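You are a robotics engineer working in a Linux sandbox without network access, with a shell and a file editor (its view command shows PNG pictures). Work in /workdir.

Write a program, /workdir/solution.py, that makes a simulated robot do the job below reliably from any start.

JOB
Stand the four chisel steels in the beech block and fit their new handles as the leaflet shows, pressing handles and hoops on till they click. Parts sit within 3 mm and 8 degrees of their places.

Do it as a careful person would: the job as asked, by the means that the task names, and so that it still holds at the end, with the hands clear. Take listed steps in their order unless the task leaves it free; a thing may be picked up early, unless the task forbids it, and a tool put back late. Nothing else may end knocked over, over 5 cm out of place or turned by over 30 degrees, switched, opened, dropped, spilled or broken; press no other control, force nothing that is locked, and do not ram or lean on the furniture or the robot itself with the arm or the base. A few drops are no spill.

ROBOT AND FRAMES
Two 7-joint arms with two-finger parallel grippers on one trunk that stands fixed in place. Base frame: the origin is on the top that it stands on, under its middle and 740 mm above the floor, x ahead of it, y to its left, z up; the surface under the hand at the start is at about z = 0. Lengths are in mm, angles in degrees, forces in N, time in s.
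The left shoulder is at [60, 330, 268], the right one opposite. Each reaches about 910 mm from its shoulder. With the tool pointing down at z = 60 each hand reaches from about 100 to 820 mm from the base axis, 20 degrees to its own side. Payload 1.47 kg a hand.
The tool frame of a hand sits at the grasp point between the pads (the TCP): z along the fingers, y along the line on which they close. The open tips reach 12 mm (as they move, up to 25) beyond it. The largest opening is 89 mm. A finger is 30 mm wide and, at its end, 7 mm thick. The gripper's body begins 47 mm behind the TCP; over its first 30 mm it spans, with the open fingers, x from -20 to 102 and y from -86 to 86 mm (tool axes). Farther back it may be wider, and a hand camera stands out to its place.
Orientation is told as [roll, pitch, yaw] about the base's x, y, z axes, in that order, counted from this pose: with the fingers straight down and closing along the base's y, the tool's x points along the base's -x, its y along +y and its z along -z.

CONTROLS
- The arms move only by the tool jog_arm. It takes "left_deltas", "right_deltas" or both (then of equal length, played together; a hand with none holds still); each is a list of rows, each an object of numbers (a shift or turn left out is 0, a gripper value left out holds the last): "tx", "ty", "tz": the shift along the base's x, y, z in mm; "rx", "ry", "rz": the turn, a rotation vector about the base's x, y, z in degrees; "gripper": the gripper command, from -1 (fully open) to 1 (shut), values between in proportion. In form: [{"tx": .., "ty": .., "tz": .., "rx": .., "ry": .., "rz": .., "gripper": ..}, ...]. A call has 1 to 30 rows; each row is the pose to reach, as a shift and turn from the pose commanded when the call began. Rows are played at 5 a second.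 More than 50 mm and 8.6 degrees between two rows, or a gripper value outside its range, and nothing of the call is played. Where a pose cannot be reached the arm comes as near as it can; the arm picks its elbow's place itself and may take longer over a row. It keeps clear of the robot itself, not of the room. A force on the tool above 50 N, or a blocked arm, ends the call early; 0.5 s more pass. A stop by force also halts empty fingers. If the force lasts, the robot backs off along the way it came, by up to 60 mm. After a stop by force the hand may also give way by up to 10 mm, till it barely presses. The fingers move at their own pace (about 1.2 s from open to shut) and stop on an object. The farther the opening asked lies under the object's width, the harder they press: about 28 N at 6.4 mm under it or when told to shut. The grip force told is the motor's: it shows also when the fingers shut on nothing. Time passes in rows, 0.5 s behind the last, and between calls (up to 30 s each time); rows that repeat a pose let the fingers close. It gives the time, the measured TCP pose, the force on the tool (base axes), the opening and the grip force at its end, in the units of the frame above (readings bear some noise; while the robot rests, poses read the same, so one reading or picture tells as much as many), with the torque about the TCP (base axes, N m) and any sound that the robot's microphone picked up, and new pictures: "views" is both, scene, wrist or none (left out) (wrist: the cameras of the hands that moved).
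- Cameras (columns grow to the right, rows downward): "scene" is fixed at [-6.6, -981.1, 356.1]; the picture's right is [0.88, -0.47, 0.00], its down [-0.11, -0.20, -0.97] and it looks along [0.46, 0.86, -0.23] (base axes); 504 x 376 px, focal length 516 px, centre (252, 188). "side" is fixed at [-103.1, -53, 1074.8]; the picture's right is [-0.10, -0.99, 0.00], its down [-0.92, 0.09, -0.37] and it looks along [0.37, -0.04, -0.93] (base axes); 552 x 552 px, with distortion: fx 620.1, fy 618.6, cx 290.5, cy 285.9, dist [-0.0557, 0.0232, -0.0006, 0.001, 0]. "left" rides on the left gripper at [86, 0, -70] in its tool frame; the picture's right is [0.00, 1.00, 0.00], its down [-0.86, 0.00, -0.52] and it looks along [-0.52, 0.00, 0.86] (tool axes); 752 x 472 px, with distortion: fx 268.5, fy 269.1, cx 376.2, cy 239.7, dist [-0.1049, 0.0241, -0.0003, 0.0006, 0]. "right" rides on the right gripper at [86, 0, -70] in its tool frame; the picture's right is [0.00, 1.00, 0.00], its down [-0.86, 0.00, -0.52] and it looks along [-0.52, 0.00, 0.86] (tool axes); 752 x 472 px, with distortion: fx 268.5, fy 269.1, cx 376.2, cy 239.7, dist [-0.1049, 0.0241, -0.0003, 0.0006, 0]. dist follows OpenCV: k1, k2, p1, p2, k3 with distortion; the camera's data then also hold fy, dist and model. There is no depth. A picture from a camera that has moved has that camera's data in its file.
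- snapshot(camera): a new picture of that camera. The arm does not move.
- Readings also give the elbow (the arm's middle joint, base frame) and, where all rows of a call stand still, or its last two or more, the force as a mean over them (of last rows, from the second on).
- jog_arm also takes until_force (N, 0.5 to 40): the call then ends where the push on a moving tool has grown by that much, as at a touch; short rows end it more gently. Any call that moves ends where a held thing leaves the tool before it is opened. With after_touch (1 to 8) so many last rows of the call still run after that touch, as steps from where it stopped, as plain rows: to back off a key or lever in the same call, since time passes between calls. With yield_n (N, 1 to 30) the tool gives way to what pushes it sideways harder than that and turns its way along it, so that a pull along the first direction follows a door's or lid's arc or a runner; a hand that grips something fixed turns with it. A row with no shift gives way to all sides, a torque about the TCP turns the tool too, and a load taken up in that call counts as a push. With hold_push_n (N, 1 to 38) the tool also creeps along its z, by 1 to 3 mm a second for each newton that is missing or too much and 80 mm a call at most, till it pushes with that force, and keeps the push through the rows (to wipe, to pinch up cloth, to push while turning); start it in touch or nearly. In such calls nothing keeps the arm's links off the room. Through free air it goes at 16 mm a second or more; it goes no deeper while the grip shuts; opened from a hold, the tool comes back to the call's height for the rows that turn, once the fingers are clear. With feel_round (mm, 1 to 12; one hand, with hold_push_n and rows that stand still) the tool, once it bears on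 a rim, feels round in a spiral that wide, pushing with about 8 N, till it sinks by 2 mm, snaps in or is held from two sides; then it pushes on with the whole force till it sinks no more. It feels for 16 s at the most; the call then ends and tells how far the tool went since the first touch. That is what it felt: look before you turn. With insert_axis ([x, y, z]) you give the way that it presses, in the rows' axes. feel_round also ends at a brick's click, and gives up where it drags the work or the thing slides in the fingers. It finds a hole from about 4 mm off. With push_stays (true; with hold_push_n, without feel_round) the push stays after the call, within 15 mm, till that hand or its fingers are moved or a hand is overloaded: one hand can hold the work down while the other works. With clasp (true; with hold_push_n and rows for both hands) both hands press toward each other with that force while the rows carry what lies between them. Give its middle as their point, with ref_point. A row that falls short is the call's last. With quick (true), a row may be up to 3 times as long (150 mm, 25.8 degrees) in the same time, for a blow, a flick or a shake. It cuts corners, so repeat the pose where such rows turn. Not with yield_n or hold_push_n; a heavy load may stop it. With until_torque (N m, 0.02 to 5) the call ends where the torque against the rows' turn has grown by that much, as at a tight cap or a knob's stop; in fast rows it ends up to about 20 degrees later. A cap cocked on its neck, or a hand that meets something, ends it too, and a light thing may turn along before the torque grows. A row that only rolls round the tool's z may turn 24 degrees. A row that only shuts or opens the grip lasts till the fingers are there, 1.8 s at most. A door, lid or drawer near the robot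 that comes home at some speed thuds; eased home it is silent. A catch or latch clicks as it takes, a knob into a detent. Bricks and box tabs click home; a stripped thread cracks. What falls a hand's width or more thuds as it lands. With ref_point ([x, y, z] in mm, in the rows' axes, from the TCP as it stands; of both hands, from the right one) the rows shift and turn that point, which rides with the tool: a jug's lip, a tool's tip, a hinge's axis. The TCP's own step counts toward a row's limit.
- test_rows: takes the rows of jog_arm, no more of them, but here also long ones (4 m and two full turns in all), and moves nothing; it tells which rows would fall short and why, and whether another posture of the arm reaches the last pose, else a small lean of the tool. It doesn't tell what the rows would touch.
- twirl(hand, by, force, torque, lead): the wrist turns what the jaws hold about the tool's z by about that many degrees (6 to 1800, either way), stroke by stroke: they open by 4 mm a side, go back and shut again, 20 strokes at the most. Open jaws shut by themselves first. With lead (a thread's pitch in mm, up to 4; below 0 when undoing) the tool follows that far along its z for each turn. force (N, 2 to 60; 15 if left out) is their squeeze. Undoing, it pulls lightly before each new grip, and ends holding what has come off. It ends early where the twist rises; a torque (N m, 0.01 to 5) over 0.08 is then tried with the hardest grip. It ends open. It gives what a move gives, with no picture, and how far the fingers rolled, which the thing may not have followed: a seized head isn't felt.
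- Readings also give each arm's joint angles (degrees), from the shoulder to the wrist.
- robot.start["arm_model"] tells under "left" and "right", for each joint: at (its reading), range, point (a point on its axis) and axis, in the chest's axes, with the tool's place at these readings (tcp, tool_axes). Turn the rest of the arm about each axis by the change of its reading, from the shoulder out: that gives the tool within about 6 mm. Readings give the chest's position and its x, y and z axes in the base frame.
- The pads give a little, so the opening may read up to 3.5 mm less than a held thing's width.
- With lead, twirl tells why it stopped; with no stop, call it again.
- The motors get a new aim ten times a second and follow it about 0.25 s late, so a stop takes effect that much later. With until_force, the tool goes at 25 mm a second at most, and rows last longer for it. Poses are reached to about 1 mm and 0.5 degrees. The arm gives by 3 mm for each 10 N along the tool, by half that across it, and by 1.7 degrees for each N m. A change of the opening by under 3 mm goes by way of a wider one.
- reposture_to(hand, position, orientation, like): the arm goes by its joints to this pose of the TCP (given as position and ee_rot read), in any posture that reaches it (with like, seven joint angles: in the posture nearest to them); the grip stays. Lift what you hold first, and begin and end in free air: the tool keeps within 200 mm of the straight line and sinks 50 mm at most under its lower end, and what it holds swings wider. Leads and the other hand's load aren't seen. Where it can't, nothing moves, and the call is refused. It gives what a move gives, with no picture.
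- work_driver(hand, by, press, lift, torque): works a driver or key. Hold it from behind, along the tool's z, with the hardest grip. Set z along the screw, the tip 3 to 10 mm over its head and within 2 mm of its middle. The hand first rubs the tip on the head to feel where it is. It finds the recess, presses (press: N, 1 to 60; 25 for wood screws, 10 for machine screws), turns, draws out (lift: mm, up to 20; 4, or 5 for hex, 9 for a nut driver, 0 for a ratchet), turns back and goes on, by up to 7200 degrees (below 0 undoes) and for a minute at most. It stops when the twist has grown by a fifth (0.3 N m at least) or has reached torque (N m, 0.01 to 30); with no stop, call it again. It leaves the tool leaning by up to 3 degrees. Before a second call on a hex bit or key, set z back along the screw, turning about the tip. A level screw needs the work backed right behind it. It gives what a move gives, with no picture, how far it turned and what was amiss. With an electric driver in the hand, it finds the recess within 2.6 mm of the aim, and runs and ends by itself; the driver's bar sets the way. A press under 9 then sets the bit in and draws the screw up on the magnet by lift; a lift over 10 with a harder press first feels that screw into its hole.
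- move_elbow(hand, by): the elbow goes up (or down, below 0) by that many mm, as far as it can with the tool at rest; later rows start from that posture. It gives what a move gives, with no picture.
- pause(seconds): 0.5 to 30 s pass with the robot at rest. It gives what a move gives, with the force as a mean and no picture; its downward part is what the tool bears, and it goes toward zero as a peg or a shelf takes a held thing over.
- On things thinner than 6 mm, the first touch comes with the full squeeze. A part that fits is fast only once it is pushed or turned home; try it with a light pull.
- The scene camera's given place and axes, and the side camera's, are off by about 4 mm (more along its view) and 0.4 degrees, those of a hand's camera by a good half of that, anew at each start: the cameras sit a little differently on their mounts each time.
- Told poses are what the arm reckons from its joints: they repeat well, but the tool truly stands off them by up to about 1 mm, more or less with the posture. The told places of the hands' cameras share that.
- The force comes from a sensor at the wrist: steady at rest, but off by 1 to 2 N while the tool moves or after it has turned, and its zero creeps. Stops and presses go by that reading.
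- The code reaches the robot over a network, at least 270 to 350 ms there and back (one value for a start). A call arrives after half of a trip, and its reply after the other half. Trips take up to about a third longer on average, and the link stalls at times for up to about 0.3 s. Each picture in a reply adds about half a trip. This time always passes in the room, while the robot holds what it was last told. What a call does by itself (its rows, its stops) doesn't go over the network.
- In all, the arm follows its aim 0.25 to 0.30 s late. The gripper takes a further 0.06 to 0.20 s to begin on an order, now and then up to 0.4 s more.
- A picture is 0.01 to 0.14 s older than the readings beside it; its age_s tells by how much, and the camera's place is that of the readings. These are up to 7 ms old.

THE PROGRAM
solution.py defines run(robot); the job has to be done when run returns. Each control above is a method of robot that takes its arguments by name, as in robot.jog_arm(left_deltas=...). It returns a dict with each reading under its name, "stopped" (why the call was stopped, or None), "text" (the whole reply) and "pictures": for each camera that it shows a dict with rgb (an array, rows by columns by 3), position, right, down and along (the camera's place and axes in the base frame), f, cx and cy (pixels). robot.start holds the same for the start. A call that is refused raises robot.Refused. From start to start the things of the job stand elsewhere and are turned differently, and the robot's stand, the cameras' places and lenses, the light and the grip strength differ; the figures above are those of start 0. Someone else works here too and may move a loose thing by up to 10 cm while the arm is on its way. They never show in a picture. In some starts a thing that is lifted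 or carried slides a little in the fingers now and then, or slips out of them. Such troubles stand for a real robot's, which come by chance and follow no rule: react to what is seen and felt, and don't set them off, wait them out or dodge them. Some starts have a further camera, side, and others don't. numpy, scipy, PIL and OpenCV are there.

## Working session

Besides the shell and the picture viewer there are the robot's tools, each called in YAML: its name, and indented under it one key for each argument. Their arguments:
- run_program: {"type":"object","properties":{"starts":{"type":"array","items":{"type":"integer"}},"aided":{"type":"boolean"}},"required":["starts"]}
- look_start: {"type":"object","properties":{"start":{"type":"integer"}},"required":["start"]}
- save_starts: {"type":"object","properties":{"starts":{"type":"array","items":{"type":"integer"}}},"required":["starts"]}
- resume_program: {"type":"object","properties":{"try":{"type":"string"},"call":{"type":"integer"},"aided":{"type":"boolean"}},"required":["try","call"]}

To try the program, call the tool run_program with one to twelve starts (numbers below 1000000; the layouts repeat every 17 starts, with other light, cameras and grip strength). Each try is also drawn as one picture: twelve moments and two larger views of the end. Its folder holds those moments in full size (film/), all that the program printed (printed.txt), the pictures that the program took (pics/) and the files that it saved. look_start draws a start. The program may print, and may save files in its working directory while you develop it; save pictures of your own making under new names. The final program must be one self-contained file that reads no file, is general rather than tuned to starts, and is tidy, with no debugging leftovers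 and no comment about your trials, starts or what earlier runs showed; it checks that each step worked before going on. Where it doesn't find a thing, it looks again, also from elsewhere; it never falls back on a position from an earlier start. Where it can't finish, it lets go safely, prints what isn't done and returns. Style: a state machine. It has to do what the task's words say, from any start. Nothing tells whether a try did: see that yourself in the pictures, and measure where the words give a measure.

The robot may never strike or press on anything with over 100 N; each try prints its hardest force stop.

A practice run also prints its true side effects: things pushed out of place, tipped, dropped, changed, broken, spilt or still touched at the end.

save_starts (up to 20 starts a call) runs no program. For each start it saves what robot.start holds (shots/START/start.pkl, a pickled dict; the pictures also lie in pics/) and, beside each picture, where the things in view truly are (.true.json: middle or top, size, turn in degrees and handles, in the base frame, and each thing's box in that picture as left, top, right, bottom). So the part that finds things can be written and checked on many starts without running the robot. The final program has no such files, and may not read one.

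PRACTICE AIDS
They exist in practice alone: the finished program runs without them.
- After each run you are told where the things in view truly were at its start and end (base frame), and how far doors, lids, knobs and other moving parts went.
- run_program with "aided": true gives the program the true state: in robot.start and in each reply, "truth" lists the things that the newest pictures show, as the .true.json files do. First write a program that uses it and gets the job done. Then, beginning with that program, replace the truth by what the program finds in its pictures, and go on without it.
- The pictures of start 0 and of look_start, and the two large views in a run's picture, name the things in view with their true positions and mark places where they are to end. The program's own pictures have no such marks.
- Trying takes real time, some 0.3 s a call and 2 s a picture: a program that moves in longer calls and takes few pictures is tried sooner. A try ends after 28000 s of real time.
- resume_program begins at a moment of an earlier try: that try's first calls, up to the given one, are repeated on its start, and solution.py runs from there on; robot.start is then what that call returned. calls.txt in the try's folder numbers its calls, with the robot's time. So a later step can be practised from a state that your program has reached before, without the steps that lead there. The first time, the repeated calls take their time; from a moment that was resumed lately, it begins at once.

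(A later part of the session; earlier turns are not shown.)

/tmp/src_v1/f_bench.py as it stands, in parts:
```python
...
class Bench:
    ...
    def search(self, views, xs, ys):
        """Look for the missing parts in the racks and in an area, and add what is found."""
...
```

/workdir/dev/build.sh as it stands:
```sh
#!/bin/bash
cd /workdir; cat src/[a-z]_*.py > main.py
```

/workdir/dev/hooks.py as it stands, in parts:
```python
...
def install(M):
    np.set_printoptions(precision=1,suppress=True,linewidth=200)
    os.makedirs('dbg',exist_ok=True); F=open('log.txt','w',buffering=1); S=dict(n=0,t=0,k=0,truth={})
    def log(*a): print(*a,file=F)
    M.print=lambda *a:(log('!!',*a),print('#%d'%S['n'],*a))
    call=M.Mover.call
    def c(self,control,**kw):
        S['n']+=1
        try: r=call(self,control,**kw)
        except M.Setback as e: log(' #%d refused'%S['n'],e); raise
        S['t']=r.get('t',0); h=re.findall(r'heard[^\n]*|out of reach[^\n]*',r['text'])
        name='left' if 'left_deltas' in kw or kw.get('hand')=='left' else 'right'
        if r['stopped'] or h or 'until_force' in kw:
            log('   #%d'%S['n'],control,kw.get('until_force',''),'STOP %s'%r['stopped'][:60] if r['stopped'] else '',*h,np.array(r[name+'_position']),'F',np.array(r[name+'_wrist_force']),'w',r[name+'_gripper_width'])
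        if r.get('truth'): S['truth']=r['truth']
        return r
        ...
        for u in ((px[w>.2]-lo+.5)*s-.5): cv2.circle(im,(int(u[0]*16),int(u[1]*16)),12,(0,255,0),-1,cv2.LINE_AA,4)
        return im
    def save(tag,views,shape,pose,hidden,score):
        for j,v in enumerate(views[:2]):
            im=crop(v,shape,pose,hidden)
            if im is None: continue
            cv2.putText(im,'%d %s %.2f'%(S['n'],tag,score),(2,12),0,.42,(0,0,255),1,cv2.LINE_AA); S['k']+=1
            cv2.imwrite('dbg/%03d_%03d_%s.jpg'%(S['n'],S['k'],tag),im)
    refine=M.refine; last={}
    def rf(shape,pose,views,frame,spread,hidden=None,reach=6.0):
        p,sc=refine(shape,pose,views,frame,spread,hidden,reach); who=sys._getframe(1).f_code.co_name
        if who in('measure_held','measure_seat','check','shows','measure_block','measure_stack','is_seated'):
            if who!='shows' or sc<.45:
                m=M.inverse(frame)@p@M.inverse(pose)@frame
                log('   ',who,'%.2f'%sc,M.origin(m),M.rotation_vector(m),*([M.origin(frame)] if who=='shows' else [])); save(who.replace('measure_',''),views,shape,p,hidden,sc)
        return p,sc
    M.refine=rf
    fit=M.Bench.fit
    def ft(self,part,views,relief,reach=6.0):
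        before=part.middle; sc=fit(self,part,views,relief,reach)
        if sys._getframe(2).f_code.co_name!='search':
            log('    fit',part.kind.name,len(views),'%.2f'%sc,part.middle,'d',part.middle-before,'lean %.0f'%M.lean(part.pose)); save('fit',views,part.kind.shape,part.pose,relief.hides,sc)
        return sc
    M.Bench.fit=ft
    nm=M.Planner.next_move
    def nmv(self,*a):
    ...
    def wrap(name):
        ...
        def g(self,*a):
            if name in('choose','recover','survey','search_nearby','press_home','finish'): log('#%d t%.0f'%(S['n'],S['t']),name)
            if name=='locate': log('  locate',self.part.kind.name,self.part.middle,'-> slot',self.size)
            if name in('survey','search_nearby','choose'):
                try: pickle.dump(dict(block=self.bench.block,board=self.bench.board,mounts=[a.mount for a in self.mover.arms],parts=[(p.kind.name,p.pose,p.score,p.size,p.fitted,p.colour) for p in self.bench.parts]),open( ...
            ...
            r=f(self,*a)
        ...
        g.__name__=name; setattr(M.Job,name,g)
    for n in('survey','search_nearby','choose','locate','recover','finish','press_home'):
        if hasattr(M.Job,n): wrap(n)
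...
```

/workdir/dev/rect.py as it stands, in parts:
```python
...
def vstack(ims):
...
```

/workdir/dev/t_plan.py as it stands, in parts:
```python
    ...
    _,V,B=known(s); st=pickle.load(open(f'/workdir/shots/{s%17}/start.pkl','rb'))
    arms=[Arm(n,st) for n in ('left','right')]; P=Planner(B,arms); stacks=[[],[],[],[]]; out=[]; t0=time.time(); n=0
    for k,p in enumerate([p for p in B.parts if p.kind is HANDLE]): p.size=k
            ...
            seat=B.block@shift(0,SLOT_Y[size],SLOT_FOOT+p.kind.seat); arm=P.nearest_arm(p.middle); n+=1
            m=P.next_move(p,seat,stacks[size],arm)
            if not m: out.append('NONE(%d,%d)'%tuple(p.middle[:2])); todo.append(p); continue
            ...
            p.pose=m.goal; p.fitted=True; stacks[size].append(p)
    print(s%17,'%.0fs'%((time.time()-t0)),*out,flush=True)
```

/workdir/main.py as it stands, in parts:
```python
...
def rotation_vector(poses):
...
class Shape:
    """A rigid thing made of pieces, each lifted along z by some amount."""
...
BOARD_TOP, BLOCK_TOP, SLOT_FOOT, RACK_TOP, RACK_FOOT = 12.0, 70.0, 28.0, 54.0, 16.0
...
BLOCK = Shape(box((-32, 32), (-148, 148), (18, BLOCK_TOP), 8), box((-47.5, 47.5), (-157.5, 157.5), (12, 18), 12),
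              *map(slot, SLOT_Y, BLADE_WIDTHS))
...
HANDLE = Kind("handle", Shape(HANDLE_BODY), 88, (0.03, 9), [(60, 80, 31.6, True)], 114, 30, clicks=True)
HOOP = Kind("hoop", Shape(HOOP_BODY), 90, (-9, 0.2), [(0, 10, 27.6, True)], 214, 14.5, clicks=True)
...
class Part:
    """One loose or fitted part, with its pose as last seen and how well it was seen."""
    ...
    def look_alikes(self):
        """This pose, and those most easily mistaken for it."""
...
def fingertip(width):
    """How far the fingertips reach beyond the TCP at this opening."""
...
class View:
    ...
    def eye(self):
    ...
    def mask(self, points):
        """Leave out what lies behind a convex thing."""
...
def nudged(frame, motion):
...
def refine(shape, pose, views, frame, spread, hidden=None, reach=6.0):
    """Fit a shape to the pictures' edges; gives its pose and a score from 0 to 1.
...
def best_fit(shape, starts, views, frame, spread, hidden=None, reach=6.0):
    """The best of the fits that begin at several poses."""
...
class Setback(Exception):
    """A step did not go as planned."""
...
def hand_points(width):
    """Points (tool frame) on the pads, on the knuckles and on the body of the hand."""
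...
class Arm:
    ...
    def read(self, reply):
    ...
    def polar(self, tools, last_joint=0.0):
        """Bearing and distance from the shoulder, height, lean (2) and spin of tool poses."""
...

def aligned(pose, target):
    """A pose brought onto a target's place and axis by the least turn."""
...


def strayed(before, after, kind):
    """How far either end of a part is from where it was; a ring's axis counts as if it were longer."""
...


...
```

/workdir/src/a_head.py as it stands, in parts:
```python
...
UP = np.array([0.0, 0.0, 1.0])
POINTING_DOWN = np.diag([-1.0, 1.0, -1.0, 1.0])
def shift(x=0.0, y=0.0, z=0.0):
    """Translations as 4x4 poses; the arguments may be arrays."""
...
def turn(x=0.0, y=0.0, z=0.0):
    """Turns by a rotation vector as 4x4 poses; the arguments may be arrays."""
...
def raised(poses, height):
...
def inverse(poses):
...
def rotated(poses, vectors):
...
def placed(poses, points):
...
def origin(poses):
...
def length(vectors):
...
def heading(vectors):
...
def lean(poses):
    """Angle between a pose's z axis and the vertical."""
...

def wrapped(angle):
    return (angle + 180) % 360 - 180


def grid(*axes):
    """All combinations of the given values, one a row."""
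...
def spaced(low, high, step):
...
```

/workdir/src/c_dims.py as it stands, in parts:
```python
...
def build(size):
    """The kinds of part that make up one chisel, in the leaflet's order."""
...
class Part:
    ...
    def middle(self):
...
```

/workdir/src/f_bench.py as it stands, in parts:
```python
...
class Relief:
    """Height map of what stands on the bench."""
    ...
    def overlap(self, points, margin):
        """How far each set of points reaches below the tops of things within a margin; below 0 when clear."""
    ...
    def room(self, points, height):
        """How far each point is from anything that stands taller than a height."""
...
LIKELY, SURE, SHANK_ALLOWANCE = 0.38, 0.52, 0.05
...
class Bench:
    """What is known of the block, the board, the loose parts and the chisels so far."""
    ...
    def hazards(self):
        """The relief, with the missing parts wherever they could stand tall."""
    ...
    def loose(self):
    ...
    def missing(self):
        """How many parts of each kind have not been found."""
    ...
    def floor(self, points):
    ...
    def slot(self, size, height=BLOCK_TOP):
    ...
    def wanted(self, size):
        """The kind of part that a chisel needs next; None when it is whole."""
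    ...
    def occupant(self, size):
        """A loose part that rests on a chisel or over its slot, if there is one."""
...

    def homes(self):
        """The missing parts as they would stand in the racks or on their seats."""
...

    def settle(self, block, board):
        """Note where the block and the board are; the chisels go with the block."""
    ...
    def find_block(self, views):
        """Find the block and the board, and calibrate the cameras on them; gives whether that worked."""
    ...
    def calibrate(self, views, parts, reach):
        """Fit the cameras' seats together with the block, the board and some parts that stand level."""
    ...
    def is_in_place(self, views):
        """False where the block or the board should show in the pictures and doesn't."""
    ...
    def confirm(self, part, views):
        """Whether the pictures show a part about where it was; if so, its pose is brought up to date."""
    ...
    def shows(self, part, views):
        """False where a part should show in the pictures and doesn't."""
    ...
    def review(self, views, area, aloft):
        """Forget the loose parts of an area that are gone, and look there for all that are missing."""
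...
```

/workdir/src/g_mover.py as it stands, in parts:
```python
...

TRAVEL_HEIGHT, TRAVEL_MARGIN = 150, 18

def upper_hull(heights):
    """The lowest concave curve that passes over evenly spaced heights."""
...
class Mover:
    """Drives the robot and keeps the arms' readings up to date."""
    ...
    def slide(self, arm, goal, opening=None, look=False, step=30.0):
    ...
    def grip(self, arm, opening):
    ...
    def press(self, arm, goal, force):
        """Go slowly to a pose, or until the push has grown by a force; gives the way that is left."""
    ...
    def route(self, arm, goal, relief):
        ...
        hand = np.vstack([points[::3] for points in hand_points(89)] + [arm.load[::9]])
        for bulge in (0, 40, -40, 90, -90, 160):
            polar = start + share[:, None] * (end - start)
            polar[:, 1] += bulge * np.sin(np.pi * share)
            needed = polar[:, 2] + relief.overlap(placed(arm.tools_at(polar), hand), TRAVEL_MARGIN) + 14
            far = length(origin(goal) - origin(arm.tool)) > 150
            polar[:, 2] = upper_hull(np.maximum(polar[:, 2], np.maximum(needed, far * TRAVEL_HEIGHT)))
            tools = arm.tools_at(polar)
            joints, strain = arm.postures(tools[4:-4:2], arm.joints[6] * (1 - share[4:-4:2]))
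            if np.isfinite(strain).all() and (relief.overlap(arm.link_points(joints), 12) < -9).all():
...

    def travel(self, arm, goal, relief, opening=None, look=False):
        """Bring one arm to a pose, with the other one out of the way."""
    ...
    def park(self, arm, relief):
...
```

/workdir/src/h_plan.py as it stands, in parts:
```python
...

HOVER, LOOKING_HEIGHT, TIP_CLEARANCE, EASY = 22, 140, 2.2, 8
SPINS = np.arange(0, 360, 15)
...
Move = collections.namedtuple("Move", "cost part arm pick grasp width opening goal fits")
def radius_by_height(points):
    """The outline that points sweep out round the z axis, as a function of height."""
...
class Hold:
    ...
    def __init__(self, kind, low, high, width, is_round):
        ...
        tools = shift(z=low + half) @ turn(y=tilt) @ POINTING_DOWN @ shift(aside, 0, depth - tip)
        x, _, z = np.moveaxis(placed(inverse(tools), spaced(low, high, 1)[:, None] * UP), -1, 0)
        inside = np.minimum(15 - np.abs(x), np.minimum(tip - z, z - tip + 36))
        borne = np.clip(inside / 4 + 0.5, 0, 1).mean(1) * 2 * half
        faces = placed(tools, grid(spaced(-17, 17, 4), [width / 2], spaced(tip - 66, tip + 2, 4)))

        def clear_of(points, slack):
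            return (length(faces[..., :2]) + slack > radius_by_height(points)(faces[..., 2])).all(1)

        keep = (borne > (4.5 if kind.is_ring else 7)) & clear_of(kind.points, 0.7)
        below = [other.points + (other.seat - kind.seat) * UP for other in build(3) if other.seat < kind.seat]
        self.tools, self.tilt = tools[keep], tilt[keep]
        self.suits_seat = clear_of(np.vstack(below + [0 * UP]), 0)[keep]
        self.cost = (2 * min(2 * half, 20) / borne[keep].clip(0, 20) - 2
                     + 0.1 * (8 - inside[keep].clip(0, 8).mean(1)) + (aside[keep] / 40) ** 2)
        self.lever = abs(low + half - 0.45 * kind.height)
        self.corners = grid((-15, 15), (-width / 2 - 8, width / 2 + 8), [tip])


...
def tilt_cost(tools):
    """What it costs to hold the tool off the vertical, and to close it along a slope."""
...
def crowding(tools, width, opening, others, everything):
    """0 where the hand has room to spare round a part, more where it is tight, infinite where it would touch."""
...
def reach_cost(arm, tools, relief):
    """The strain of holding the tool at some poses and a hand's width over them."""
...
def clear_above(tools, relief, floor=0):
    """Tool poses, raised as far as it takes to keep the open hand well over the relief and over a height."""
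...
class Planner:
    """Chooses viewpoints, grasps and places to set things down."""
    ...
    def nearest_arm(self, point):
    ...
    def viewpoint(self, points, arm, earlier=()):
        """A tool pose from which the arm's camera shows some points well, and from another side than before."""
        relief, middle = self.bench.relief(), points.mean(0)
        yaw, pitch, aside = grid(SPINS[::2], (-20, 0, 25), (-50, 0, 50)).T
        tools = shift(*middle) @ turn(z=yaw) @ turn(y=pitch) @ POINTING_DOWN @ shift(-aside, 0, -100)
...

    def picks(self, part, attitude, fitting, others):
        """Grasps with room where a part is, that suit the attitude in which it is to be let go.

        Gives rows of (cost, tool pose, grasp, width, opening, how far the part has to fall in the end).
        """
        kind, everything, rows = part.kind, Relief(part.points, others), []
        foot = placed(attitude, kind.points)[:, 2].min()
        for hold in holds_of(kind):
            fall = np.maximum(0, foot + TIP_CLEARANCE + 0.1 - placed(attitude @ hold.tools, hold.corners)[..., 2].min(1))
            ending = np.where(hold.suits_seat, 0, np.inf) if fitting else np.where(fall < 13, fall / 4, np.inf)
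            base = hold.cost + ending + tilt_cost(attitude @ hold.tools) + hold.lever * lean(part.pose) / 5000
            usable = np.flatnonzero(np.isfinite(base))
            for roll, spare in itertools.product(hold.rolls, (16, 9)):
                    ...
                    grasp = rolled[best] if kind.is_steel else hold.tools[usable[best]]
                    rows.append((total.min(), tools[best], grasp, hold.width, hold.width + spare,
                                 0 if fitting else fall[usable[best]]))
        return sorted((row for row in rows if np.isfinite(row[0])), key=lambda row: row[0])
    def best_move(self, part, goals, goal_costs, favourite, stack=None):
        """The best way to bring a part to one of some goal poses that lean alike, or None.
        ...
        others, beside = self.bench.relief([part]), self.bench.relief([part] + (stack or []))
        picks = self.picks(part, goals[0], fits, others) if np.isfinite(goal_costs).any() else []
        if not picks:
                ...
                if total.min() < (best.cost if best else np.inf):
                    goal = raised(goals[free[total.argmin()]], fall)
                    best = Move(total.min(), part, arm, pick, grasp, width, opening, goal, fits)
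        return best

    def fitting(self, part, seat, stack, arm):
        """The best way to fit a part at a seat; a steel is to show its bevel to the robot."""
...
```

```bash
cd /workdir; python3 - <<'E'
p='src/h_plan.py'; s=open(p).read()
s=s.replace("HOVER, LOOKING_HEIGHT, TIP_CLEARANCE, EASY = 22, 140, 2.2, 8","LOOKING_HEIGHT, TIP_CLEARANCE, EASY, AWKWARD = 178, 2.2, 8, 22")
a=s.index("        x, _, z = np.moveaxis(placed(inverse(tools), spaced(low"); b=s.index("        self.lever =")
s=s[:a]+'''        x, _, z = np.moveaxis(placed(inverse(tools), spaced(low, high, 1)[:, None] * UP), -1, 0)
        inside = np.minimum(15 - np.abs(x), np.minimum(tip - z, z - tip + 36))
        borne = np.clip(inside / 4 + 0.5, 0, 1).mean(1) * 2 * half
        face = grid(spaced(-17, 17, 4), [width / 2], spaced(tip - 66, tip + 2, 4))

        def clear_of(points, slack):
            outline, faces = radius_by_height(points), (placed(some, face) for some in np.array_split(tools, 24))
            return np.concatenate([(length(some[..., :2]) + slack > outline(some[..., 2])).all(1) for some in faces])

        keep = (borne > (4.5 if kind.is_ring else 7)) & clear_of(kind.points, 0.7)
        below = [other.points + (other.seat - kind.seat) * UP for other in build(3) if other.seat < kind.seat]
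        self.tools, self.tilt = tools[keep], tilt[keep]
        self.suits_seat = clear_of(np.vstack(below + [0 * UP]), 0)[keep]
        self.cost = (2 * min(2 * half, 20) / borne[keep].clip(0, 20) - 2
                     + 0.1 * (8 - inside[keep].clip(0, 8).mean(1)) + (aside[keep] / 40) ** 2)
'''+s[b:]
s=s.replace("        relief, middle = self.bench.relief(), points.mean(0)\n","        relief, middle = self.bench.hazards(), points.mean(0)\n")
s=s.replace('''    def picks(self, part, attitude, fitting, others):
        """Grasps with room where a part is, that suit the attitude in which it is to be let go.

        Gives rows of (cost, tool pose, grasp, width, opening, how far the part has to fall in the end).
        """
        kind, everything, rows = part.kind, Relief(part.points, others), []
''','''    def picks(self, part, attitude, fitting):
        """Grasps with room where a part is, that suit the attitude in which it is to be let go.

        Gives rows of (cost, tool pose, grasp, width, opening, how far the part has to fall in the end).
        """
        under = [other for other in self.bench.parts if other.fitted and length((other.middle - part.middle)[:2]) < 12]
        others = self.bench.relief([part] + under)
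        kind, everything, rows = part.kind, Relief(part.points, others), []
''')
s=s.replace('''            ending = np.where(hold.suits_seat, 0, np.inf) if fitting else np.where(fall < 13, fall / 4, np.inf)
            base = hold.cost + ending + tilt_cost(attitude @ hold.tools) + hold.lever * lean(part.pose) / 5000
''','''            fall *= not fitting
            base = hold.cost + fall / 4 + tilt_cost(attitude @ hold.tools) + hold.lever * lean(part.pose) / 5000
            base[(fall > 13) | ~hold.suits_seat & bool(fitting or under)] = np.inf
''')
s=s.replace('''                    rows.append((total.min(), tools[best], grasp, hold.width, hold.width + spare,
                                 0 if fitting else fall[usable[best]]))''','''                    rows.append((total.min(), tools[best], grasp, hold.width, hold.width + spare, fall[usable[best]]))''')
s=s.replace("self.picks(part, goals[0], fits, others)","self.picks(part, goals[0], fits)")
s=s.replace('''                    goal = raised(goals[free[total.argmin()]], fall)
                    best = Move(total.min(), part, arm, pick, grasp, width, opening, goal, fits)''','''                    best = Move(total.min(), part, arm, pick, grasp, width, opening, goals[free[total.argmin()]], fits)''')
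a=s.index("    def fitting(self")
s=s[:a]+'''    def fitting(self, part, size, arm):
        """The best way to fit a part to a chisel; a steel is to show its bevel to the robot."""
        spins = np.array([0, 180]) if part.kind.is_steel else SPINS
        return self.best_move(part, self.bench.seat(size) @ turn(z=spins), spins * part.kind.is_steel / 10, arm,
                              self.bench.stacks[size])

    def free_spots(self, part, relief, shunned):
        """Level places on the board with room round them and away from some points, and what they cost."""
        spots = placed(self.bench.board, grid(np.arange(-95, 156, 10), np.arange(-360, 361, 10), [BOARD_TOP]))
        near, tall = relief.room(spots, BOARD_TOP + 1), relief.room(spots, 40)
        costs = (np.maximum(0, 50 - near) / 10 + np.maximum(0, 100 - tall) / 40 + length(spots - part.middle) / 400
                 + 3 * (length(spots - part.middle) < 50))
        usable, chosen = (near > 28) & (length(spots[:, None] - shunned) > 150).all(1), []
        for index in np.argsort(costs):
            if usable[index] and len(chosen) < 14 and (length(spots[chosen] - spots[index]) > 40).all():
                chosen.append(index)
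        return spots[chosen], costs[chosen]

    def parking(self, part, attitude, arm, shunned=np.zeros((0, 3))):
        """The best way to set a part down on a free spot; laid down, it must leave room for a slanting grasp."""
        relief, kind = self.bench.relief([part]), part.kind
        spots, costs = self.free_spots(part, relief, shunned)
        if not len(spots):
            return None
        attitude = attitude @ shift(z=-kind.height / 2)
        attitude = raised(attitude, -placed(attitude, kind.points)[:, 2].min())
        goals = (shift(*spots.T)[:, None] @ turn(z=SPINS) @ attitude).reshape(-1, 4, 4)
        points, costs = placed(goals, kind.points[::23]), np.repeat(costs, len(SPINS))
        costs[(relief.overlap(points, 12) > 1) | (self.bench.floor(points) == 0).any(1)] = np.inf
        if lean(attitude) > 45:
            low, high, width, _ = kind.holds[0]
            tools = (shift(*placed(goals, (low + high) / 2 * UP[None])[:, 0, :2].T, BOARD_TOP + 34)
                     @ turn(z=heading(goals[:, :3, 2])) @ turn(y=45) @ POINTING_DOWN)
            costs += crowding(tools, width, width + 16, relief, relief)
            costs += np.min([reach_cost(each, tools, relief) for each in self.arms], axis=0)
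        return self.best_move(part, goals, costs, arm)

    def direct(self, part, size, arm):
        """The best way to fit a part, or to set it down so that it can be fitted; its cost includes what follows."""
        kind, options = part.kind, []
        if part.upright or kind is not HOOP:
            options.append((self.fitting(part, size, arm), 0))
        if not (options and options[0][0] and options[0][0].cost < EASY):
            lying = turn(y=kind.lying)
            if kind.is_steel:
                options += [(self.parking(part, lying @ turn(z=face), arm), 9) for face in (0, 180)]
            else:
                options.append((self.parking(part, np.eye(4), arm), 4))
                if lean(part.pose) > 60:
                    options += [(self.parking(part, side, arm), 9 + 9 * kind.is_ring) for side in (lying, inverse(lying))]
        return cheapest(move._replace(cost=move.cost + later) for move, later in options if move)

    def next_move(self, part, size, arm):
        """The best next move toward fitting a part; that may be to put a neighbour out of the way."""
        options = [self.direct(part, size, arm)]
        if not options[0] or options[0].cost > AWKWARD:
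            gaps = {other: length(part.points[::5] - other.middle).min() for other in self.bench.loose()
                    if other is not part and not other.kind.is_steel}
            for other in sorted((other for other in gaps if gaps[other] < 120), key=gaps.get)[:3]:
                self.bench.parts.remove(other)
                freed = self.direct(part, size, arm)
                self.bench.parts.append(other)
                attitude = turn(y=other.kind.lying * (lean(other.pose) > 60))
                aside = (freed or not options[0]) and self.parking(other, attitude, arm, part.middle[None])
                if aside:
                    options.append(aside._replace(cost=aside.cost + 5 + (freed.cost if freed else 99 + gaps[other])))
        return cheapest(options)


def cheapest(moves):
    return min(filter(None, moves), key=lambda move: move.cost, default=None)
'''
open(p,'w').write(s)

p='src/g_mover.py'; s=open(p).read()
s=s.replace("TRAVEL_HEIGHT, TRAVEL_MARGIN = 150, 18","CARRYING_HEIGHT, TRAVEL_HEIGHT, TRAVEL_MARGIN = 150, 205, 18")
s=s.replace('''        for bulge in (0, 40, -40, 90, -90, 160):
''','''        far = length(origin(goal) - origin(arm.tool)) > 150
        lowest = far * (CARRYING_HEIGHT if len(arm.load) else TRAVEL_HEIGHT)
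        for bulge in (0, 40, -40, 90, -90, 160):
''').replace('''            far = length(origin(goal) - origin(arm.tool)) > 150
            polar[:, 2] = upper_hull(np.maximum(polar[:, 2], np.maximum(needed, far * TRAVEL_HEIGHT)))''','''            polar[:, 2] = upper_hull(np.maximum(polar[:, 2], np.maximum(needed, lowest)))''')
open(p,'w').write(s)
E
cat > src/i_job.py <<'E'


# ---------------------------------------------------------------- the job

# x, y, yaw and pitch of the left hand for a look over the bench; the right one's are their mirror images.
SURVEY = [(400, 130, 0, 0), (240, 240, 0, 15), (360, 480, 75, 0), (200, 480, 120, 15),
          (240, 160, 105, 0), (480, 120, 180, 0), (480, 320, 180, 0)]
BENCH_AREA = np.array([[0, 576], [-576, 576]])
OPEN, HOVER, LIFT = 89, 22, 48
AIM_OFFSETS = [(0, 0), (0, 0), (1.5, 0), (-1.5, 0), (0, 1.2), (0, -1.2)]


def aligned(pose, target):
    """A pose brought onto a target's place and axis by the least turn."""
    axis = np.cross(pose[:3, 2], target[:3, 2])
    swing = turn(*np.degrees(np.arcsin(length(axis))) * axis / max(length(axis), 1e-9))
    return shift(*origin(target)) @ swing @ shift(*-origin(pose)) @ pose


def strayed(before, after, kind):
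    """How far either end of a part is from where it was; a ring's axis counts as if it were longer."""
    ends = (kind.height / 2 + np.array([[-1], [1]]) * max(kind.height / 2, 20)) * UP
    return length(placed(before, ends) - placed(after, ends)).max()


class Job:
    """The state machine.  Each state is a method that gives the next one; a Setback leads to recover."""

    def __init__(self, robot):
        self.mover, self.bench = Mover(robot), Bench()
        self.planner = Planner(self.bench, self.mover.arms)
        self.arm, self.views = self.mover.arms[0], []
        self.part = self.size = self.move = self.held = self.lost_at = None
        self.surveys = self.vain_surveys = self.misses = self.setbacks = self.clicks = 0
        self.in_doubt, self.patience = True, 50

    def run(self):
        state = self.choose
        while state:
            try:
                state = state()
            except Setback as setback:
                print(f"{state.__name__}: {setback}")
                self.patience -= 1
                state = self.recover if self.patience > -10 else None
        undone = [f"{kind.name} in slot {size + 1}" for size, stack in enumerate(self.bench.stacks)
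                  for kind in build(size)[len(stack):]]
        print("Not done: " + ", ".join(undone) if undone else "All four chisels are fitted.")

    def choose(self):
        """Count what sits on its seat as fitted, and pick the next part of the leaflet's current step."""
        bench = self.bench
        if bench.block is None:
            return self.survey if self.surveys < 4 else self.finish
        for size in range(4):
            part = bench.occupant(size)
            if part and self.is_seated(part, size):
                bench.fasten(part, size)
        step = min(map(len, bench.stacks))
        if step == 4 or self.patience <= 0:
            return self.finish
        tasks = [(part, size) for size in range(4) for part in bench.loose() if len(bench.stacks[size]) == step
                 and part.kind is bench.wanted(size) and part.size in (None, size)]
        if self.in_doubt or bench.missing() and self.vain_surveys < (1 if tasks else 4):
            return self.survey
        if not tasks:
            return self.finish
        occupants = [bench.occupant(size) for size in range(4)]
        self.part, self.size = min(tasks, key=lambda task: (
            occupants[task[1]] not in (None, task[0]), task[0].failures, task[0] is not occupants[task[1]],
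            task[0] is not self.part, task[0].upright == (task[0].kind is HANDLE)))
        return self.locate

    def is_seated(self, part, size):
        """Whether a part stands on a chisel's seat and, if it is one that clicks, has just clicked."""
        if part.kind is not self.bench.wanted(size) or part.kind.clicks and not self.has_clicked():
            return False
        offset = origin(part.pose) - origin(self.bench.seat(size))
        return part.upright and abs(offset[2]) < 3 and length(offset) < 9

    def has_clicked(self):
        return self.mover.clicks > self.clicks

    # ---- finding things

    def survey(self):
        """Look over the whole bench, each time from somewhat different places."""
        bench, self.views = self.bench, []
        first, relief = bench.block is None, bench.hazards()
        dx, dy, _ = rotated(turn(z=137 * self.surveys), np.array([45.0, 0, 0])) * (self.surveys > 0)
        self.surveys += 1
        for self.arm, (x, y, yaw, pitch) in itertools.product(self.mover.arms, SURVEY):
            side = self.arm.side
            goal = (shift(x + dx, side * (y + dy), 230) @ turn(z=side * (yaw + abs(dx))) @ turn(y=pitch)
                    @ POINTING_DOWN)
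            goal = clear_above(goal[None], relief)
            if np.isfinite(reach_cost(self.arm, goal, relief))[0]:
                self.views.append(self.mover.travel(self.arm, goal[0], relief, OPEN, look=True))
        if (first or not bench.is_in_place(self.views)) and not bench.find_block(self.views):
            raise Setback("the block was not found")
        bench.review(self.views, BENCH_AREA, aloft=not first)
        if first:
            bench.calibrate(self.views, [part for part in bench.parts if part.upright and part.score > SURE
                                         and not part.kind.is_steel], 4)
        self.vain_surveys += bool(bench.missing()) and not first
        self.in_doubt, self.views = False, []
        return self.choose

    def look(self, points):
        """Take a picture of some points, from another side than the pictures so far."""
        self.arm = self.planner.nearest_arm(points.mean(0))
        goal = self.planner.viewpoint(points, self.arm, self.views)
        self.views.append(self.mover.travel(self.arm, goal, self.bench.hazards(), OPEN, look=True))

    def lose(self, part, place):
        """Forget where a part is; gives the state that looks for it."""
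        print(f"a {part.kind.name} is not where it was")
        if part in self.bench.parts:
            self.bench.parts.remove(part)
        self.lost_at, self.views, self.vain_surveys = place, [], 0
        self.patience -= 1
        return self.search_nearby

    def search_nearby(self):
        """Look round the place where a part went missing."""
        centre = np.clip(self.lost_at[:2], *(BENCH_AREA + [[100, 0], [0, 0]]).T)
        for offset in rotated(turn(z=[20, 110, 200, 290]), np.array([70.0, 0, 0])):
            spot = np.clip(centre + offset[:2], *(BENCH_AREA + [[130, 0], [0, 0]]).T)
            self.look(np.c_[spot + grid(*[(-30, 0, 30)] * 2), np.full(9, 25)])
        if not self.bench.is_in_place(self.views):
            raise Setback("the block or the board has moved")
        self.bench.review(self.views, centre[:, None] + (-120, 120), aloft=True)
        return self.choose

    def locate(self):
        """Look at the part closely, and at any neighbour that doesn't show where it should."""
        part, bench, self.views = self.part, self.bench, []
        for _ in range(1 if part.upright and part.kind is not HOOP else 2):
            self.look(part.points)
        if not bench.confirm(part, self.views):
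            return self.lose(part, part.middle)
        for other in bench.loose():
            if other is not part and length(other.middle - part.middle) < 160 and not bench.shows(other, self.views):
                self.look(other.points)
                if not bench.confirm(other, self.views[-1:]):
                    return self.lose(other, other.middle)
        return self.approach

    # ---- taking a part

    def approach(self):
        """Plan the move, bring the open fingers over the part, and look once more."""
        self.move = move = self.planner.next_move(self.part, self.size, self.arm)
        if not move:
            raise Setback(f"no way found to take a {self.part.kind.name}")
        part, before, self.arm = move.part, move.part.pose, move.arm
        tips = placed(move.pick, hand_points(round(move.opening))[0])[:, 2].min()
        self.mover.grip(self.arm, move.opening)
        view = self.mover.travel(self.arm, raised(move.pick, part.points[:, 2].max() + 14 - tips),
                                 self.bench.hazards(), look=True)
        if not (self.bench.confirm if part.upright else self.bench.shows)(part, [view]):
            self.rise()
            return self.lose(part, part.middle)
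        if strayed(before, part.pose, part.kind) > 3:
            self.patience -= 1
            self.rise()
            return self.approach if self.patience > 0 else self.choose
        self.move = move._replace(pick=shift(*(origin(part.pose) - origin(before)) * (1, 1, 0)) @ move.pick)
        return self.take

    def take(self):
        """Go down round the part, shut the fingers and lift it."""
        move, arm = self.move, self.arm
        self.mover.slide(arm, raised(move.pick, origin(arm.tool)[2] - origin(move.pick)[2]))
        if self.mover.press(arm, move.pick, 4) > 3:
            raise Setback("the fingers met something on the way down")
        self.mover.grip(arm, 0)
        if not self.is_holding():
            raise Setback(f"the fingers shut to {arm.width:.1f} mm, not on a {move.part.kind.name}")
        self.bench.parts.remove(move.part)
        self.hold(inverse(move.grasp))
        self.misses, self.setbacks, self.clicks = 0, 0, self.mover.clicks
        self.mover.slide(arm, raised(arm.tool, LIFT), step=12)
        return self.carry

    def is_holding(self):
        return -min(4, self.move.width / 2) < self.arm.width - self.move.width < 2.5

    def hold(self, pose):
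        """Note how the part sits in the tool's frame; None when the hand is empty."""
        self.held = pose
        self.arm.load = np.zeros((0, 3)) if pose is None else placed(pose, self.move.part.kind.points)

    def rise(self):
        """Draw the hand straight up, clear of everything."""
        self.mover.slide(self.arm, clear_above(self.arm.tool[None], self.bench.hazards())[0], step=15)

    # ---- placing it

    def carry(self):
        """Bring the part over its goal and look at it there."""
        move = self.move
        over = raised(move.goal, move.part.kind.entry + HOVER) @ inverse(self.held)
        self.views = [self.mover.travel(self.arm, over, self.bench.relief(), look=True)]
        return self.align if move.fits else self.set_down

    def measure_held(self, view):
        """See how the part sits between the pads, where it may have slid or swung; gives whether it shows."""
        kind, gripped = self.move.part.kind, inverse(self.move.grasp)
        if not self.is_holding():
            raise Setback(f"the {kind.name} has left the fingers")
        axis = gripped[:3, 2]
        along = (fingertip(self.move.width) - 8) * axis[2] - origin(gripped) @ axis
        frame = (view.tool @ shift(*origin(gripped) + np.clip(along, 0, kind.height) * axis)
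                 @ turn(y=np.degrees(np.arctan2(axis[0], axis[2]))))

        def fit(starts, spread):
            poses = [nudged(frame, [aside, 0, slid, 0, swung, 0]) @ view.tool @ gripped for aside, slid, swung in starts]
            return best_fit(kind.shape, poses, [view], frame, spread + [7 if kind.is_steel else 0.1], reach=4)

        pose, score = fit(grid((0, -2, 2), [0], [0]), [1.5, 0.8, 0.3, 1, 1])
        loose_pose, loose_score = fit(grid([0], (0, -5, -11, 5), (0, -12, 12)), [2, 1, 3, 1.5, 5])
        if loose_score > max(score + 0.07, LIKELY - 0.1):
            pose, score = loose_pose, loose_score
            self.move = self.move._replace(grasp=inverse(pose) @ view.tool)
        if score > LIKELY - 0.1:
            self.hold(inverse(view.tool) @ pose)
            view.mask(placed(pose, kind.points[::3]))
        return score > LIKELY - 0.1

    def measure_seat(self, view):
        """See where the slot is, or which way the chisel leans in it; gives whether it shows."""
        bench, stack, pivot = self.bench, self.bench.stacks[self.size], self.bench.slot(self.size)
        hidden = bench.relief(stack).hides
        if not stack:
            block, score = refine(BLOCK, bench.block, [view], pivot, [2, 2, 0.1, 0.02, 0.02, 0.7], hidden, 5)
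            if score > LIKELY:
                bench.settle(block, bench.board)
            return score > LIKELY
        shape = Shape(*[(piece, lift + part.kind.seat) for part in stack[2:] or stack
                        for piece, lift in part.kind.shape.pieces])
        facing = turn(z=180 * (stack[0].pose[:3, 0] @ pivot[:3, 0] < 0))
        starts = [pivot @ turn(across, along) @ shift(z=SLOT_FOOT - BLOCK_TOP) @ facing
                  for across, along in grid((-0.7, 0.7), (-2, 0, 2))]
        foot, score = best_fit(shape, starts, [view], pivot, [1.2, 1.2, 0.3, 1, 1, 2], hidden, 4)
        if score > LIKELY - 0.05:
            for part in stack:
                part.pose = foot @ shift(z=part.kind.seat)
        return score > LIKELY - 0.05

    def over_seat(self, height):
        """The tool's pose with the held part in line with its seat, at some height over it."""
        seat = self.bench.seat(self.size) @ shift(*AIM_OFFSETS[self.misses % len(AIM_OFFSETS)], height)
        if self.part.kind.is_steel:
            return seat @ turn(z=180 * (self.move.goal[:3, 0] @ seat[:3, 0] < 0)) @ inverse(self.held)
        return aligned(self.arm.tool @ self.held, seat) @ inverse(self.held)

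    def align(self):
        """Measure the part and its seat in one picture, and line them up."""
        kind = self.part.kind
        for _ in range(3):
            if not self.measure_held(self.views[-1]):
                raise Setback(f"the {kind.name} doesn't show in the fingers")
            if not self.measure_seat(self.views[-1]):
                raise Setback(f"slot {self.size + 1} doesn't show as it should")
            over = self.over_seat(kind.entry + HOVER)
            if strayed(over @ self.held, self.arm.tool @ self.held, kind) < 4:
                break
            self.views = [self.mover.slide(self.arm, over, look=True)]
        return self.insert

    def insert(self):
        """Lower the part onto its seat; press a handle or a hoop until it clicks."""
        kind, arm = self.part.kind, self.arm
        self.mover.slide(arm, self.over_seat(kind.entry + 8), step=8)
        goal = self.over_seat(-5)
        for force in (3, 8, 14):
            left = self.mover.press(arm, goal, force) - 5
            if not self.is_holding():
                raise Setback(f"the {kind.name} has left the fingers")
            if self.has_clicked() if kind.clicks else left < 3:
                return self.release
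            if left > kind.entry - 4:
                break
        print(f"the {kind.name} stopped {left:.0f} mm short of its seat")
        self.misses += 1
        if self.misses % len(AIM_OFFSETS) == 0:
            raise Setback(f"the {kind.name} won't go on")
        self.views = [self.mover.slide(arm, self.over_seat(kind.entry + HOVER), look=True, step=5)]
        return self.align

    def set_down(self):
        """Lower the part onto a free spot."""
        self.measure_held(self.views[-1])
        move, arm = self.move, self.arm
        goal = aligned(arm.tool @ self.held, move.goal) @ inverse(self.held)
        goal = raised(goal, max(-2, self.bench.fixed.overlap(placed(goal, hand_points(round(move.width))[0]), 0) + 0.5))
        self.mover.slide(arm, raised(goal, move.part.kind.entry), step=8)
        self.mover.press(arm, goal, 3)
        self.patience -= 1
        return self.release

    def let_go(self):
        """Lower the part where it is until it touches something."""
        self.move = self.move._replace(goal=self.arm.tool @ self.held, fits=False)
        for _ in range(6):
            if self.mover.press(self.arm, raised(self.arm.tool, -60), 3) > 3:
                break
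        return self.release

    def release(self):
        """Open the fingers and draw them back; a part that hasn't clicked is then looked at."""
        move, part, bench = self.move, self.move.part, self.bench
        part.pose = aligned(self.arm.tool @ self.held, bench.seat(self.size) if move.fits else move.goal)
        self.hold(None)
        bench.parts.append(part)
        self.mover.grip(self.arm, move.opening)
        if move.fits and not part.kind.clicks:
            return self.check
        self.rise()
        return self.choose

    def check(self):
        """Make sure, with the hand drawn back, that a steel or a ferrule has stayed on its seat."""
        part, bench = self.part, self.bench
        view = self.mover.slide(self.arm, clear_above(self.arm.tool[None], bench.relief())[0], look=True, step=15)
        pivot, hidden = bench.slot(self.size), bench.relief(bench.stacks[self.size] + [part]).hides
        starts = [nudged(pivot, [0, 0, 0, 0, along, 0]) @ part.pose for along in (0, -2, 2)]
        part.pose, score = best_fit(part.kind.shape, starts, [view], pivot, [1, 1, 1.5, 1, 1, 2], hidden, 4)
        return self.choose if score > LIKELY and self.is_seated(part, self.size) else self.lose(part, part.middle)

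    # ---- when something goes wrong

    def recover(self):
        """Get the hand clear.  A part in it is tried once more and then put back; else the bench is looked over."""
        move, arm = self.move, self.arm
        if self.held is not None and self.is_holding():
            self.setbacks += 1
            if move.fits and move.part.kind.clicks and self.has_clicked():
                return self.release
            if self.setbacks > 1:
                self.move, self.in_doubt = move._replace(goal=move.part.pose, fits=False), True
                move.part.failures += 1
            if self.setbacks > 3:
                return self.let_go
            self.mover.slide(arm, raised(arm.tool, move.part.kind.entry), step=5)
            return self.carry
        dropped, place = self.held is not None, origin(arm.tool)
        self.hold(None)
        if move and arm.width < move.opening - 2:
            self.mover.grip(arm, move.opening)
        self.rise()
        if dropped:
            return self.lose(move.part, place)
        if self.part:
            self.part.failures += 1
        self.in_doubt = True
        return self.choose

    def finish(self):
        """Leave the hands clear."""
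        for self.arm in self.mover.arms:
            self.mover.park(self.arm, self.bench.hazards())


def run(robot):
    Job(robot).run()
E
python3 - <<'E'
p='/workdir/src/f_bench.py'; s=open(p).read()
s=s.replace('''    def homes(self):''','''    def fasten(self, part, size):
        """Count a part as the next one of a chisel."""
        part.pose = aligned(part.pose, self.seat(size)) if self.stacks[size] else part.pose
        part.fitted, part.size = True, size
        self.stacks[size].append(part)

    def homes(self):''')
open(p,'w').write(s)
p='/workdir/src/i_job.py'; s=open(p).read()
a=s.index("def aligned("); b=s.index("def strayed(")
al=s[a:b]; s=s[:a]+s[b:]; open(p,'w').write(s)
p='/workdir/src/a_head.py'; s=open(p).read()
s=s.replace("def wrapped(angle):",al+"def wrapped(angle):"); open(p,'w').write(s)
p='/workdir/dev/t_plan.py'; s=open(p).read()
s=s.replace("stacks=[[],[],[],[]]","stacks=B.stacks").replace("P.next_move(p,seat,stacks[size],arm)","P.next_move(p,size,arm)").replace("print(s%17,","import resource; print(s%17,resource.getrusage(0).ru_maxrss//1024,")
open(p,'w').write(s)
E
bash dev/build.sh; cd dev;  export OMP_NUM_THREADS=1 OPENBLAS_NUM_THREADS=1; (timeout 550 python3 t_plan.py 34 35 36 37 38 39 40 41 42 > /tmp/f1.txt 2>&1 &  timeout 550 python3 t_plan.py 43 44 45 46 47 48 49 50 > /tmp/f2.txt 2>&1; wait); cat /tmp/f1.txt /tmp/f2.txt | cut -c1-420
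```

```text
0 198 12s | Bl8.6[+42>-44](481,26) | | parkl13.4[-2>-1]f0(156,-246) r6.8[+42>-44](458,-159) | parkr8.8[-25>+15]f0(519,-433)
1 198 10s | Tl8.0[+40>-45](457,86) | | |
2 198 10s | Tl9.4[+33>-45](505,377) | | r6.4[+41>-44](458,-448) | parkr9.1[-11>+30]f-1(523,-325) parkl12.5[+0>-45]f-1(208,-340)
3 198 11s | Tr15.2[-29>+60](248,95) | l6.8[+8>-30](525,242) | | r4.3[-15>-14]
4 198 13s | parkBl14.4[+5>+4]f-1(422,187) parkBl12.6[+4>+4]f-1(449,70) Tl12.2[+40>-45](439,-159) | | | parkr9.6[+28>-15]f-1(252,-397)
5 199 16s | parkBr11.8[-3>+4]f0(234,-37) Tr8.5[+40>-44](460,-39) | l8.3[+44>-44](270,304) | r9.9[-29>+60](158,-127) | parkl29.2[+60>-30]f-1(249,-366) parkr14.9[+44>-45]f0(460,-239)
6 199 10s | parkTr12.8[+0>+4]f0(216,154) Tl7.8[+40>-45](469,70) | | |
7 202 10s | Tl15.5[+43>-45 n](503,301) | l9.2[+0>-45](524,162) | | parkl12.3[+0>-45]f-1(207,-308)
8 203 11s | Tl11.1[-32>+60](405,483) | | | parkr10.9[+40>+0]f-1(216,-347)
9 205 11s | Bl8.9[+44>-44](434,218) | r4.6[+0>+0] l8.5[+29>+29](201,119) | |
10 205 13s | parkTl15.0[+4>+4]f0(456,271) Br11.7[+26>-60](239,29) | l8.6[+30>-60](529,298) | |
11 205 10s | Br11.7[+42>-44](220,313) | l6.6[+0>+0 n](190,8) | |
12 205 12s | parkBl11.1[+4>+4]f-1(441,235) Tl8.2[+40>-44](459,188) | r5.3[+30>+29] | | parkl9.0[+17>-15]f0(204,27)
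13 205 11s | parkBl10.8[-2>-4]f-1(487,28) Tl7.7[+40>-44](460,209) | r4.1[+15>+14] ASIDE-handlel12.5[+7>-1]f-1(175,80) r4.3[-12>+29] | l6.3[+42>-45](460,119) | parkl9.6[+11>-30]f-1(222,-293)
14 205 11s | parkBl12.5[+0>-4]f0(162,-140) Tl9.7[+40>-44](410,-59) | r5.1[-10>+30] | | r7.0[-30>-29](27,-441)
15 205 11s | parkTl17.2[+20>+3]f0(319,277) Tr7.6[+40>-45](459,-99) | | parkr10.9[+2>+2]f0(571,-501) l7.3[+42>-44](459,-189) |
16 205 14s | parkBl12.1[+4>+4]f0(569,432) Tl8.1[+40>-45](409,49) | | l9.7[+27>-59](204,-323) r14.0[-31>+59](42,-96) | parkl11.1[+1>-45]f-1(158,1) r4.5[+15>+14]
```

```bash
cd /workdir; python3 - <<'E'
p='src/i_job.py'; s=open(p).read()
s=s.replace('''                bench.fasten(part, size)
''','''                bench.fasten(part, size)
                self.clicks = self.mover.clicks
''')
open(p,'w').write(s)
p='dev/hooks.py'; s=open(p).read()
a=s.index("    refine=M.refine"); b=s.index("    fit=M.Bench.fit")
s=s[:a]+'''    def true_near(kind,mid):
        key={'ferrule':'ferrule','handle':'handle','hoop':'hoop'}.get(kind.name,'chisel')
        T=S['truth']; T=T.get('things',[]) if isinstance(T,dict) else T
        T=[t for t in T if key in t['name']]
        if not T: return ''
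        t=min(T,key=lambda t:np.linalg.norm(t['centre']-mid)); d=np.array(t['centre'])-mid
        return 'TRUE%s t%d'%(np.round(d,1),t['tilt']) if np.linalg.norm(d)<40 else ''
    refine=M.refine
    def rf(shape,pose,views,frame,spread,hidden=None,reach=6.0):
        p,sc=refine(shape,pose,views,frame,spread,hidden,reach); who=sys._getframe(1).f_code.co_name
        if who in('measure_seat','is_in_place') or who=='shows' and sc<.36:
            m=M.inverse(frame)@p@M.inverse(pose)@frame
            log('   ',who,'%.2f'%sc,M.origin(m),M.rotation_vector(m),*([M.origin(frame)] if who=='shows' else []))
            if who!='is_in_place': save(who.replace('measure_',''),views,shape,p,hidden,sc)
        return p,sc
    M.refine=rf
    bf=M.best_fit
    def bft(shape,starts,views,frame,spread,hidden=None,reach=6.0):
        p,sc=bf(shape,starts,views,frame,spread,hidden,reach); fr=sys._getframe(1); who=fr.f_code.co_name
        if who=='fit':
            ref=starts[0]; m=M.inverse(frame)@p@M.inverse(ref)@frame; kind=fr.f_locals['kind']; firm=spread[2]<1
            if firm: S['firm']=sc
            if firm or sc>S['firm']+.03:
                log('    held' if firm else '    LOOSE','%.2f'%sc,M.origin(m),M.rotation_vector(m),true_near(kind,M.Part(kind,p).middle)); save('held' if firm else 'loose',views,shape,p,hidden,sc)
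        elif who in('measure_seat','check'):
            m=M.inverse(frame)@p; J=fr.f_locals['self']; kind=J.part.kind if who=='check' else J.bench.stacks[J.size][-1].kind
            log('   ',who,'%.2f'%sc,M.origin(m),'axis',np.degrees(m[:2,2]),true_near(kind,M.Part(kind,p if who=='check' else p@M.shift(z=kind.seat)).middle)); save(who.replace('measure_',''),views,shape,p,hidden,sc)
        return p,sc
    M.best_fit=bft
'''+s[b:]
s=s.replace("if sys._getframe(2).f_code.co_name!='search':","if sys._getframe(1).f_code.co_name!='is_there':")
s=s.replace("""'lean %.0f'%M.lean(part.pose)); save""","""'lean %.0f'%M.lean(part.pose),true_near(part.kind,part.middle),*(['flip %.2f'%(refine(part.kind.shape,part.look_alikes()[1],views,M.shift(*part.middle),[2,2,.1,.01,.01,.01],relief.hides,3)[1]+.02)] if part.kind is M.HOOP else [])); save""")
s=s.replace("""        if r['stopped'] or h or 'until_force' in kw:""","""        S['last']=(name,r[name+'_joint angles'],r[name+'_position'],r[name+'_wrist_force'],[l for l in r['text'].split('\\n') if ': [' not in l][:4])
        if r['stopped'] or h or 'until_force' in kw:""")
s=s.replace("""'STOP %s'%r['stopped'][:60] if""","""'STOP %s'%re.sub(r'stopped in | \\(\\w+ hand\\)|the force on the tool changed.*','',r['stopped'])[:50] if""")
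s=s.replace("""    M.print=lambda *a:(log('!!',*a),print('#%d'%S['n'],*a))""","""    M.print=lambda *a:(log('!!',*a,*([S['last']] if re.search('short of its goal|was stopped',a[0]) else [])),print('#%d'%S['n'],*[x[:110] for x in a]))""")
s=s.replace("if name in('choose','recover','survey','search_nearby','press_home','finish'): log","if name in('recover','survey','search_nearby','let_go','finish'): log")
s=s.replace("log('  locate',","log('#%d t%.0f locate'%(S['n'],S['t']),").replace("'finish','press_home'):","'finish','let_go'):")
open(p,'w').write(s)
E
bash dev/build.sh; python3 -c "
import sys; sys.path.insert(0,'dev')
import main,hooks"
```

```text
(no output)
```

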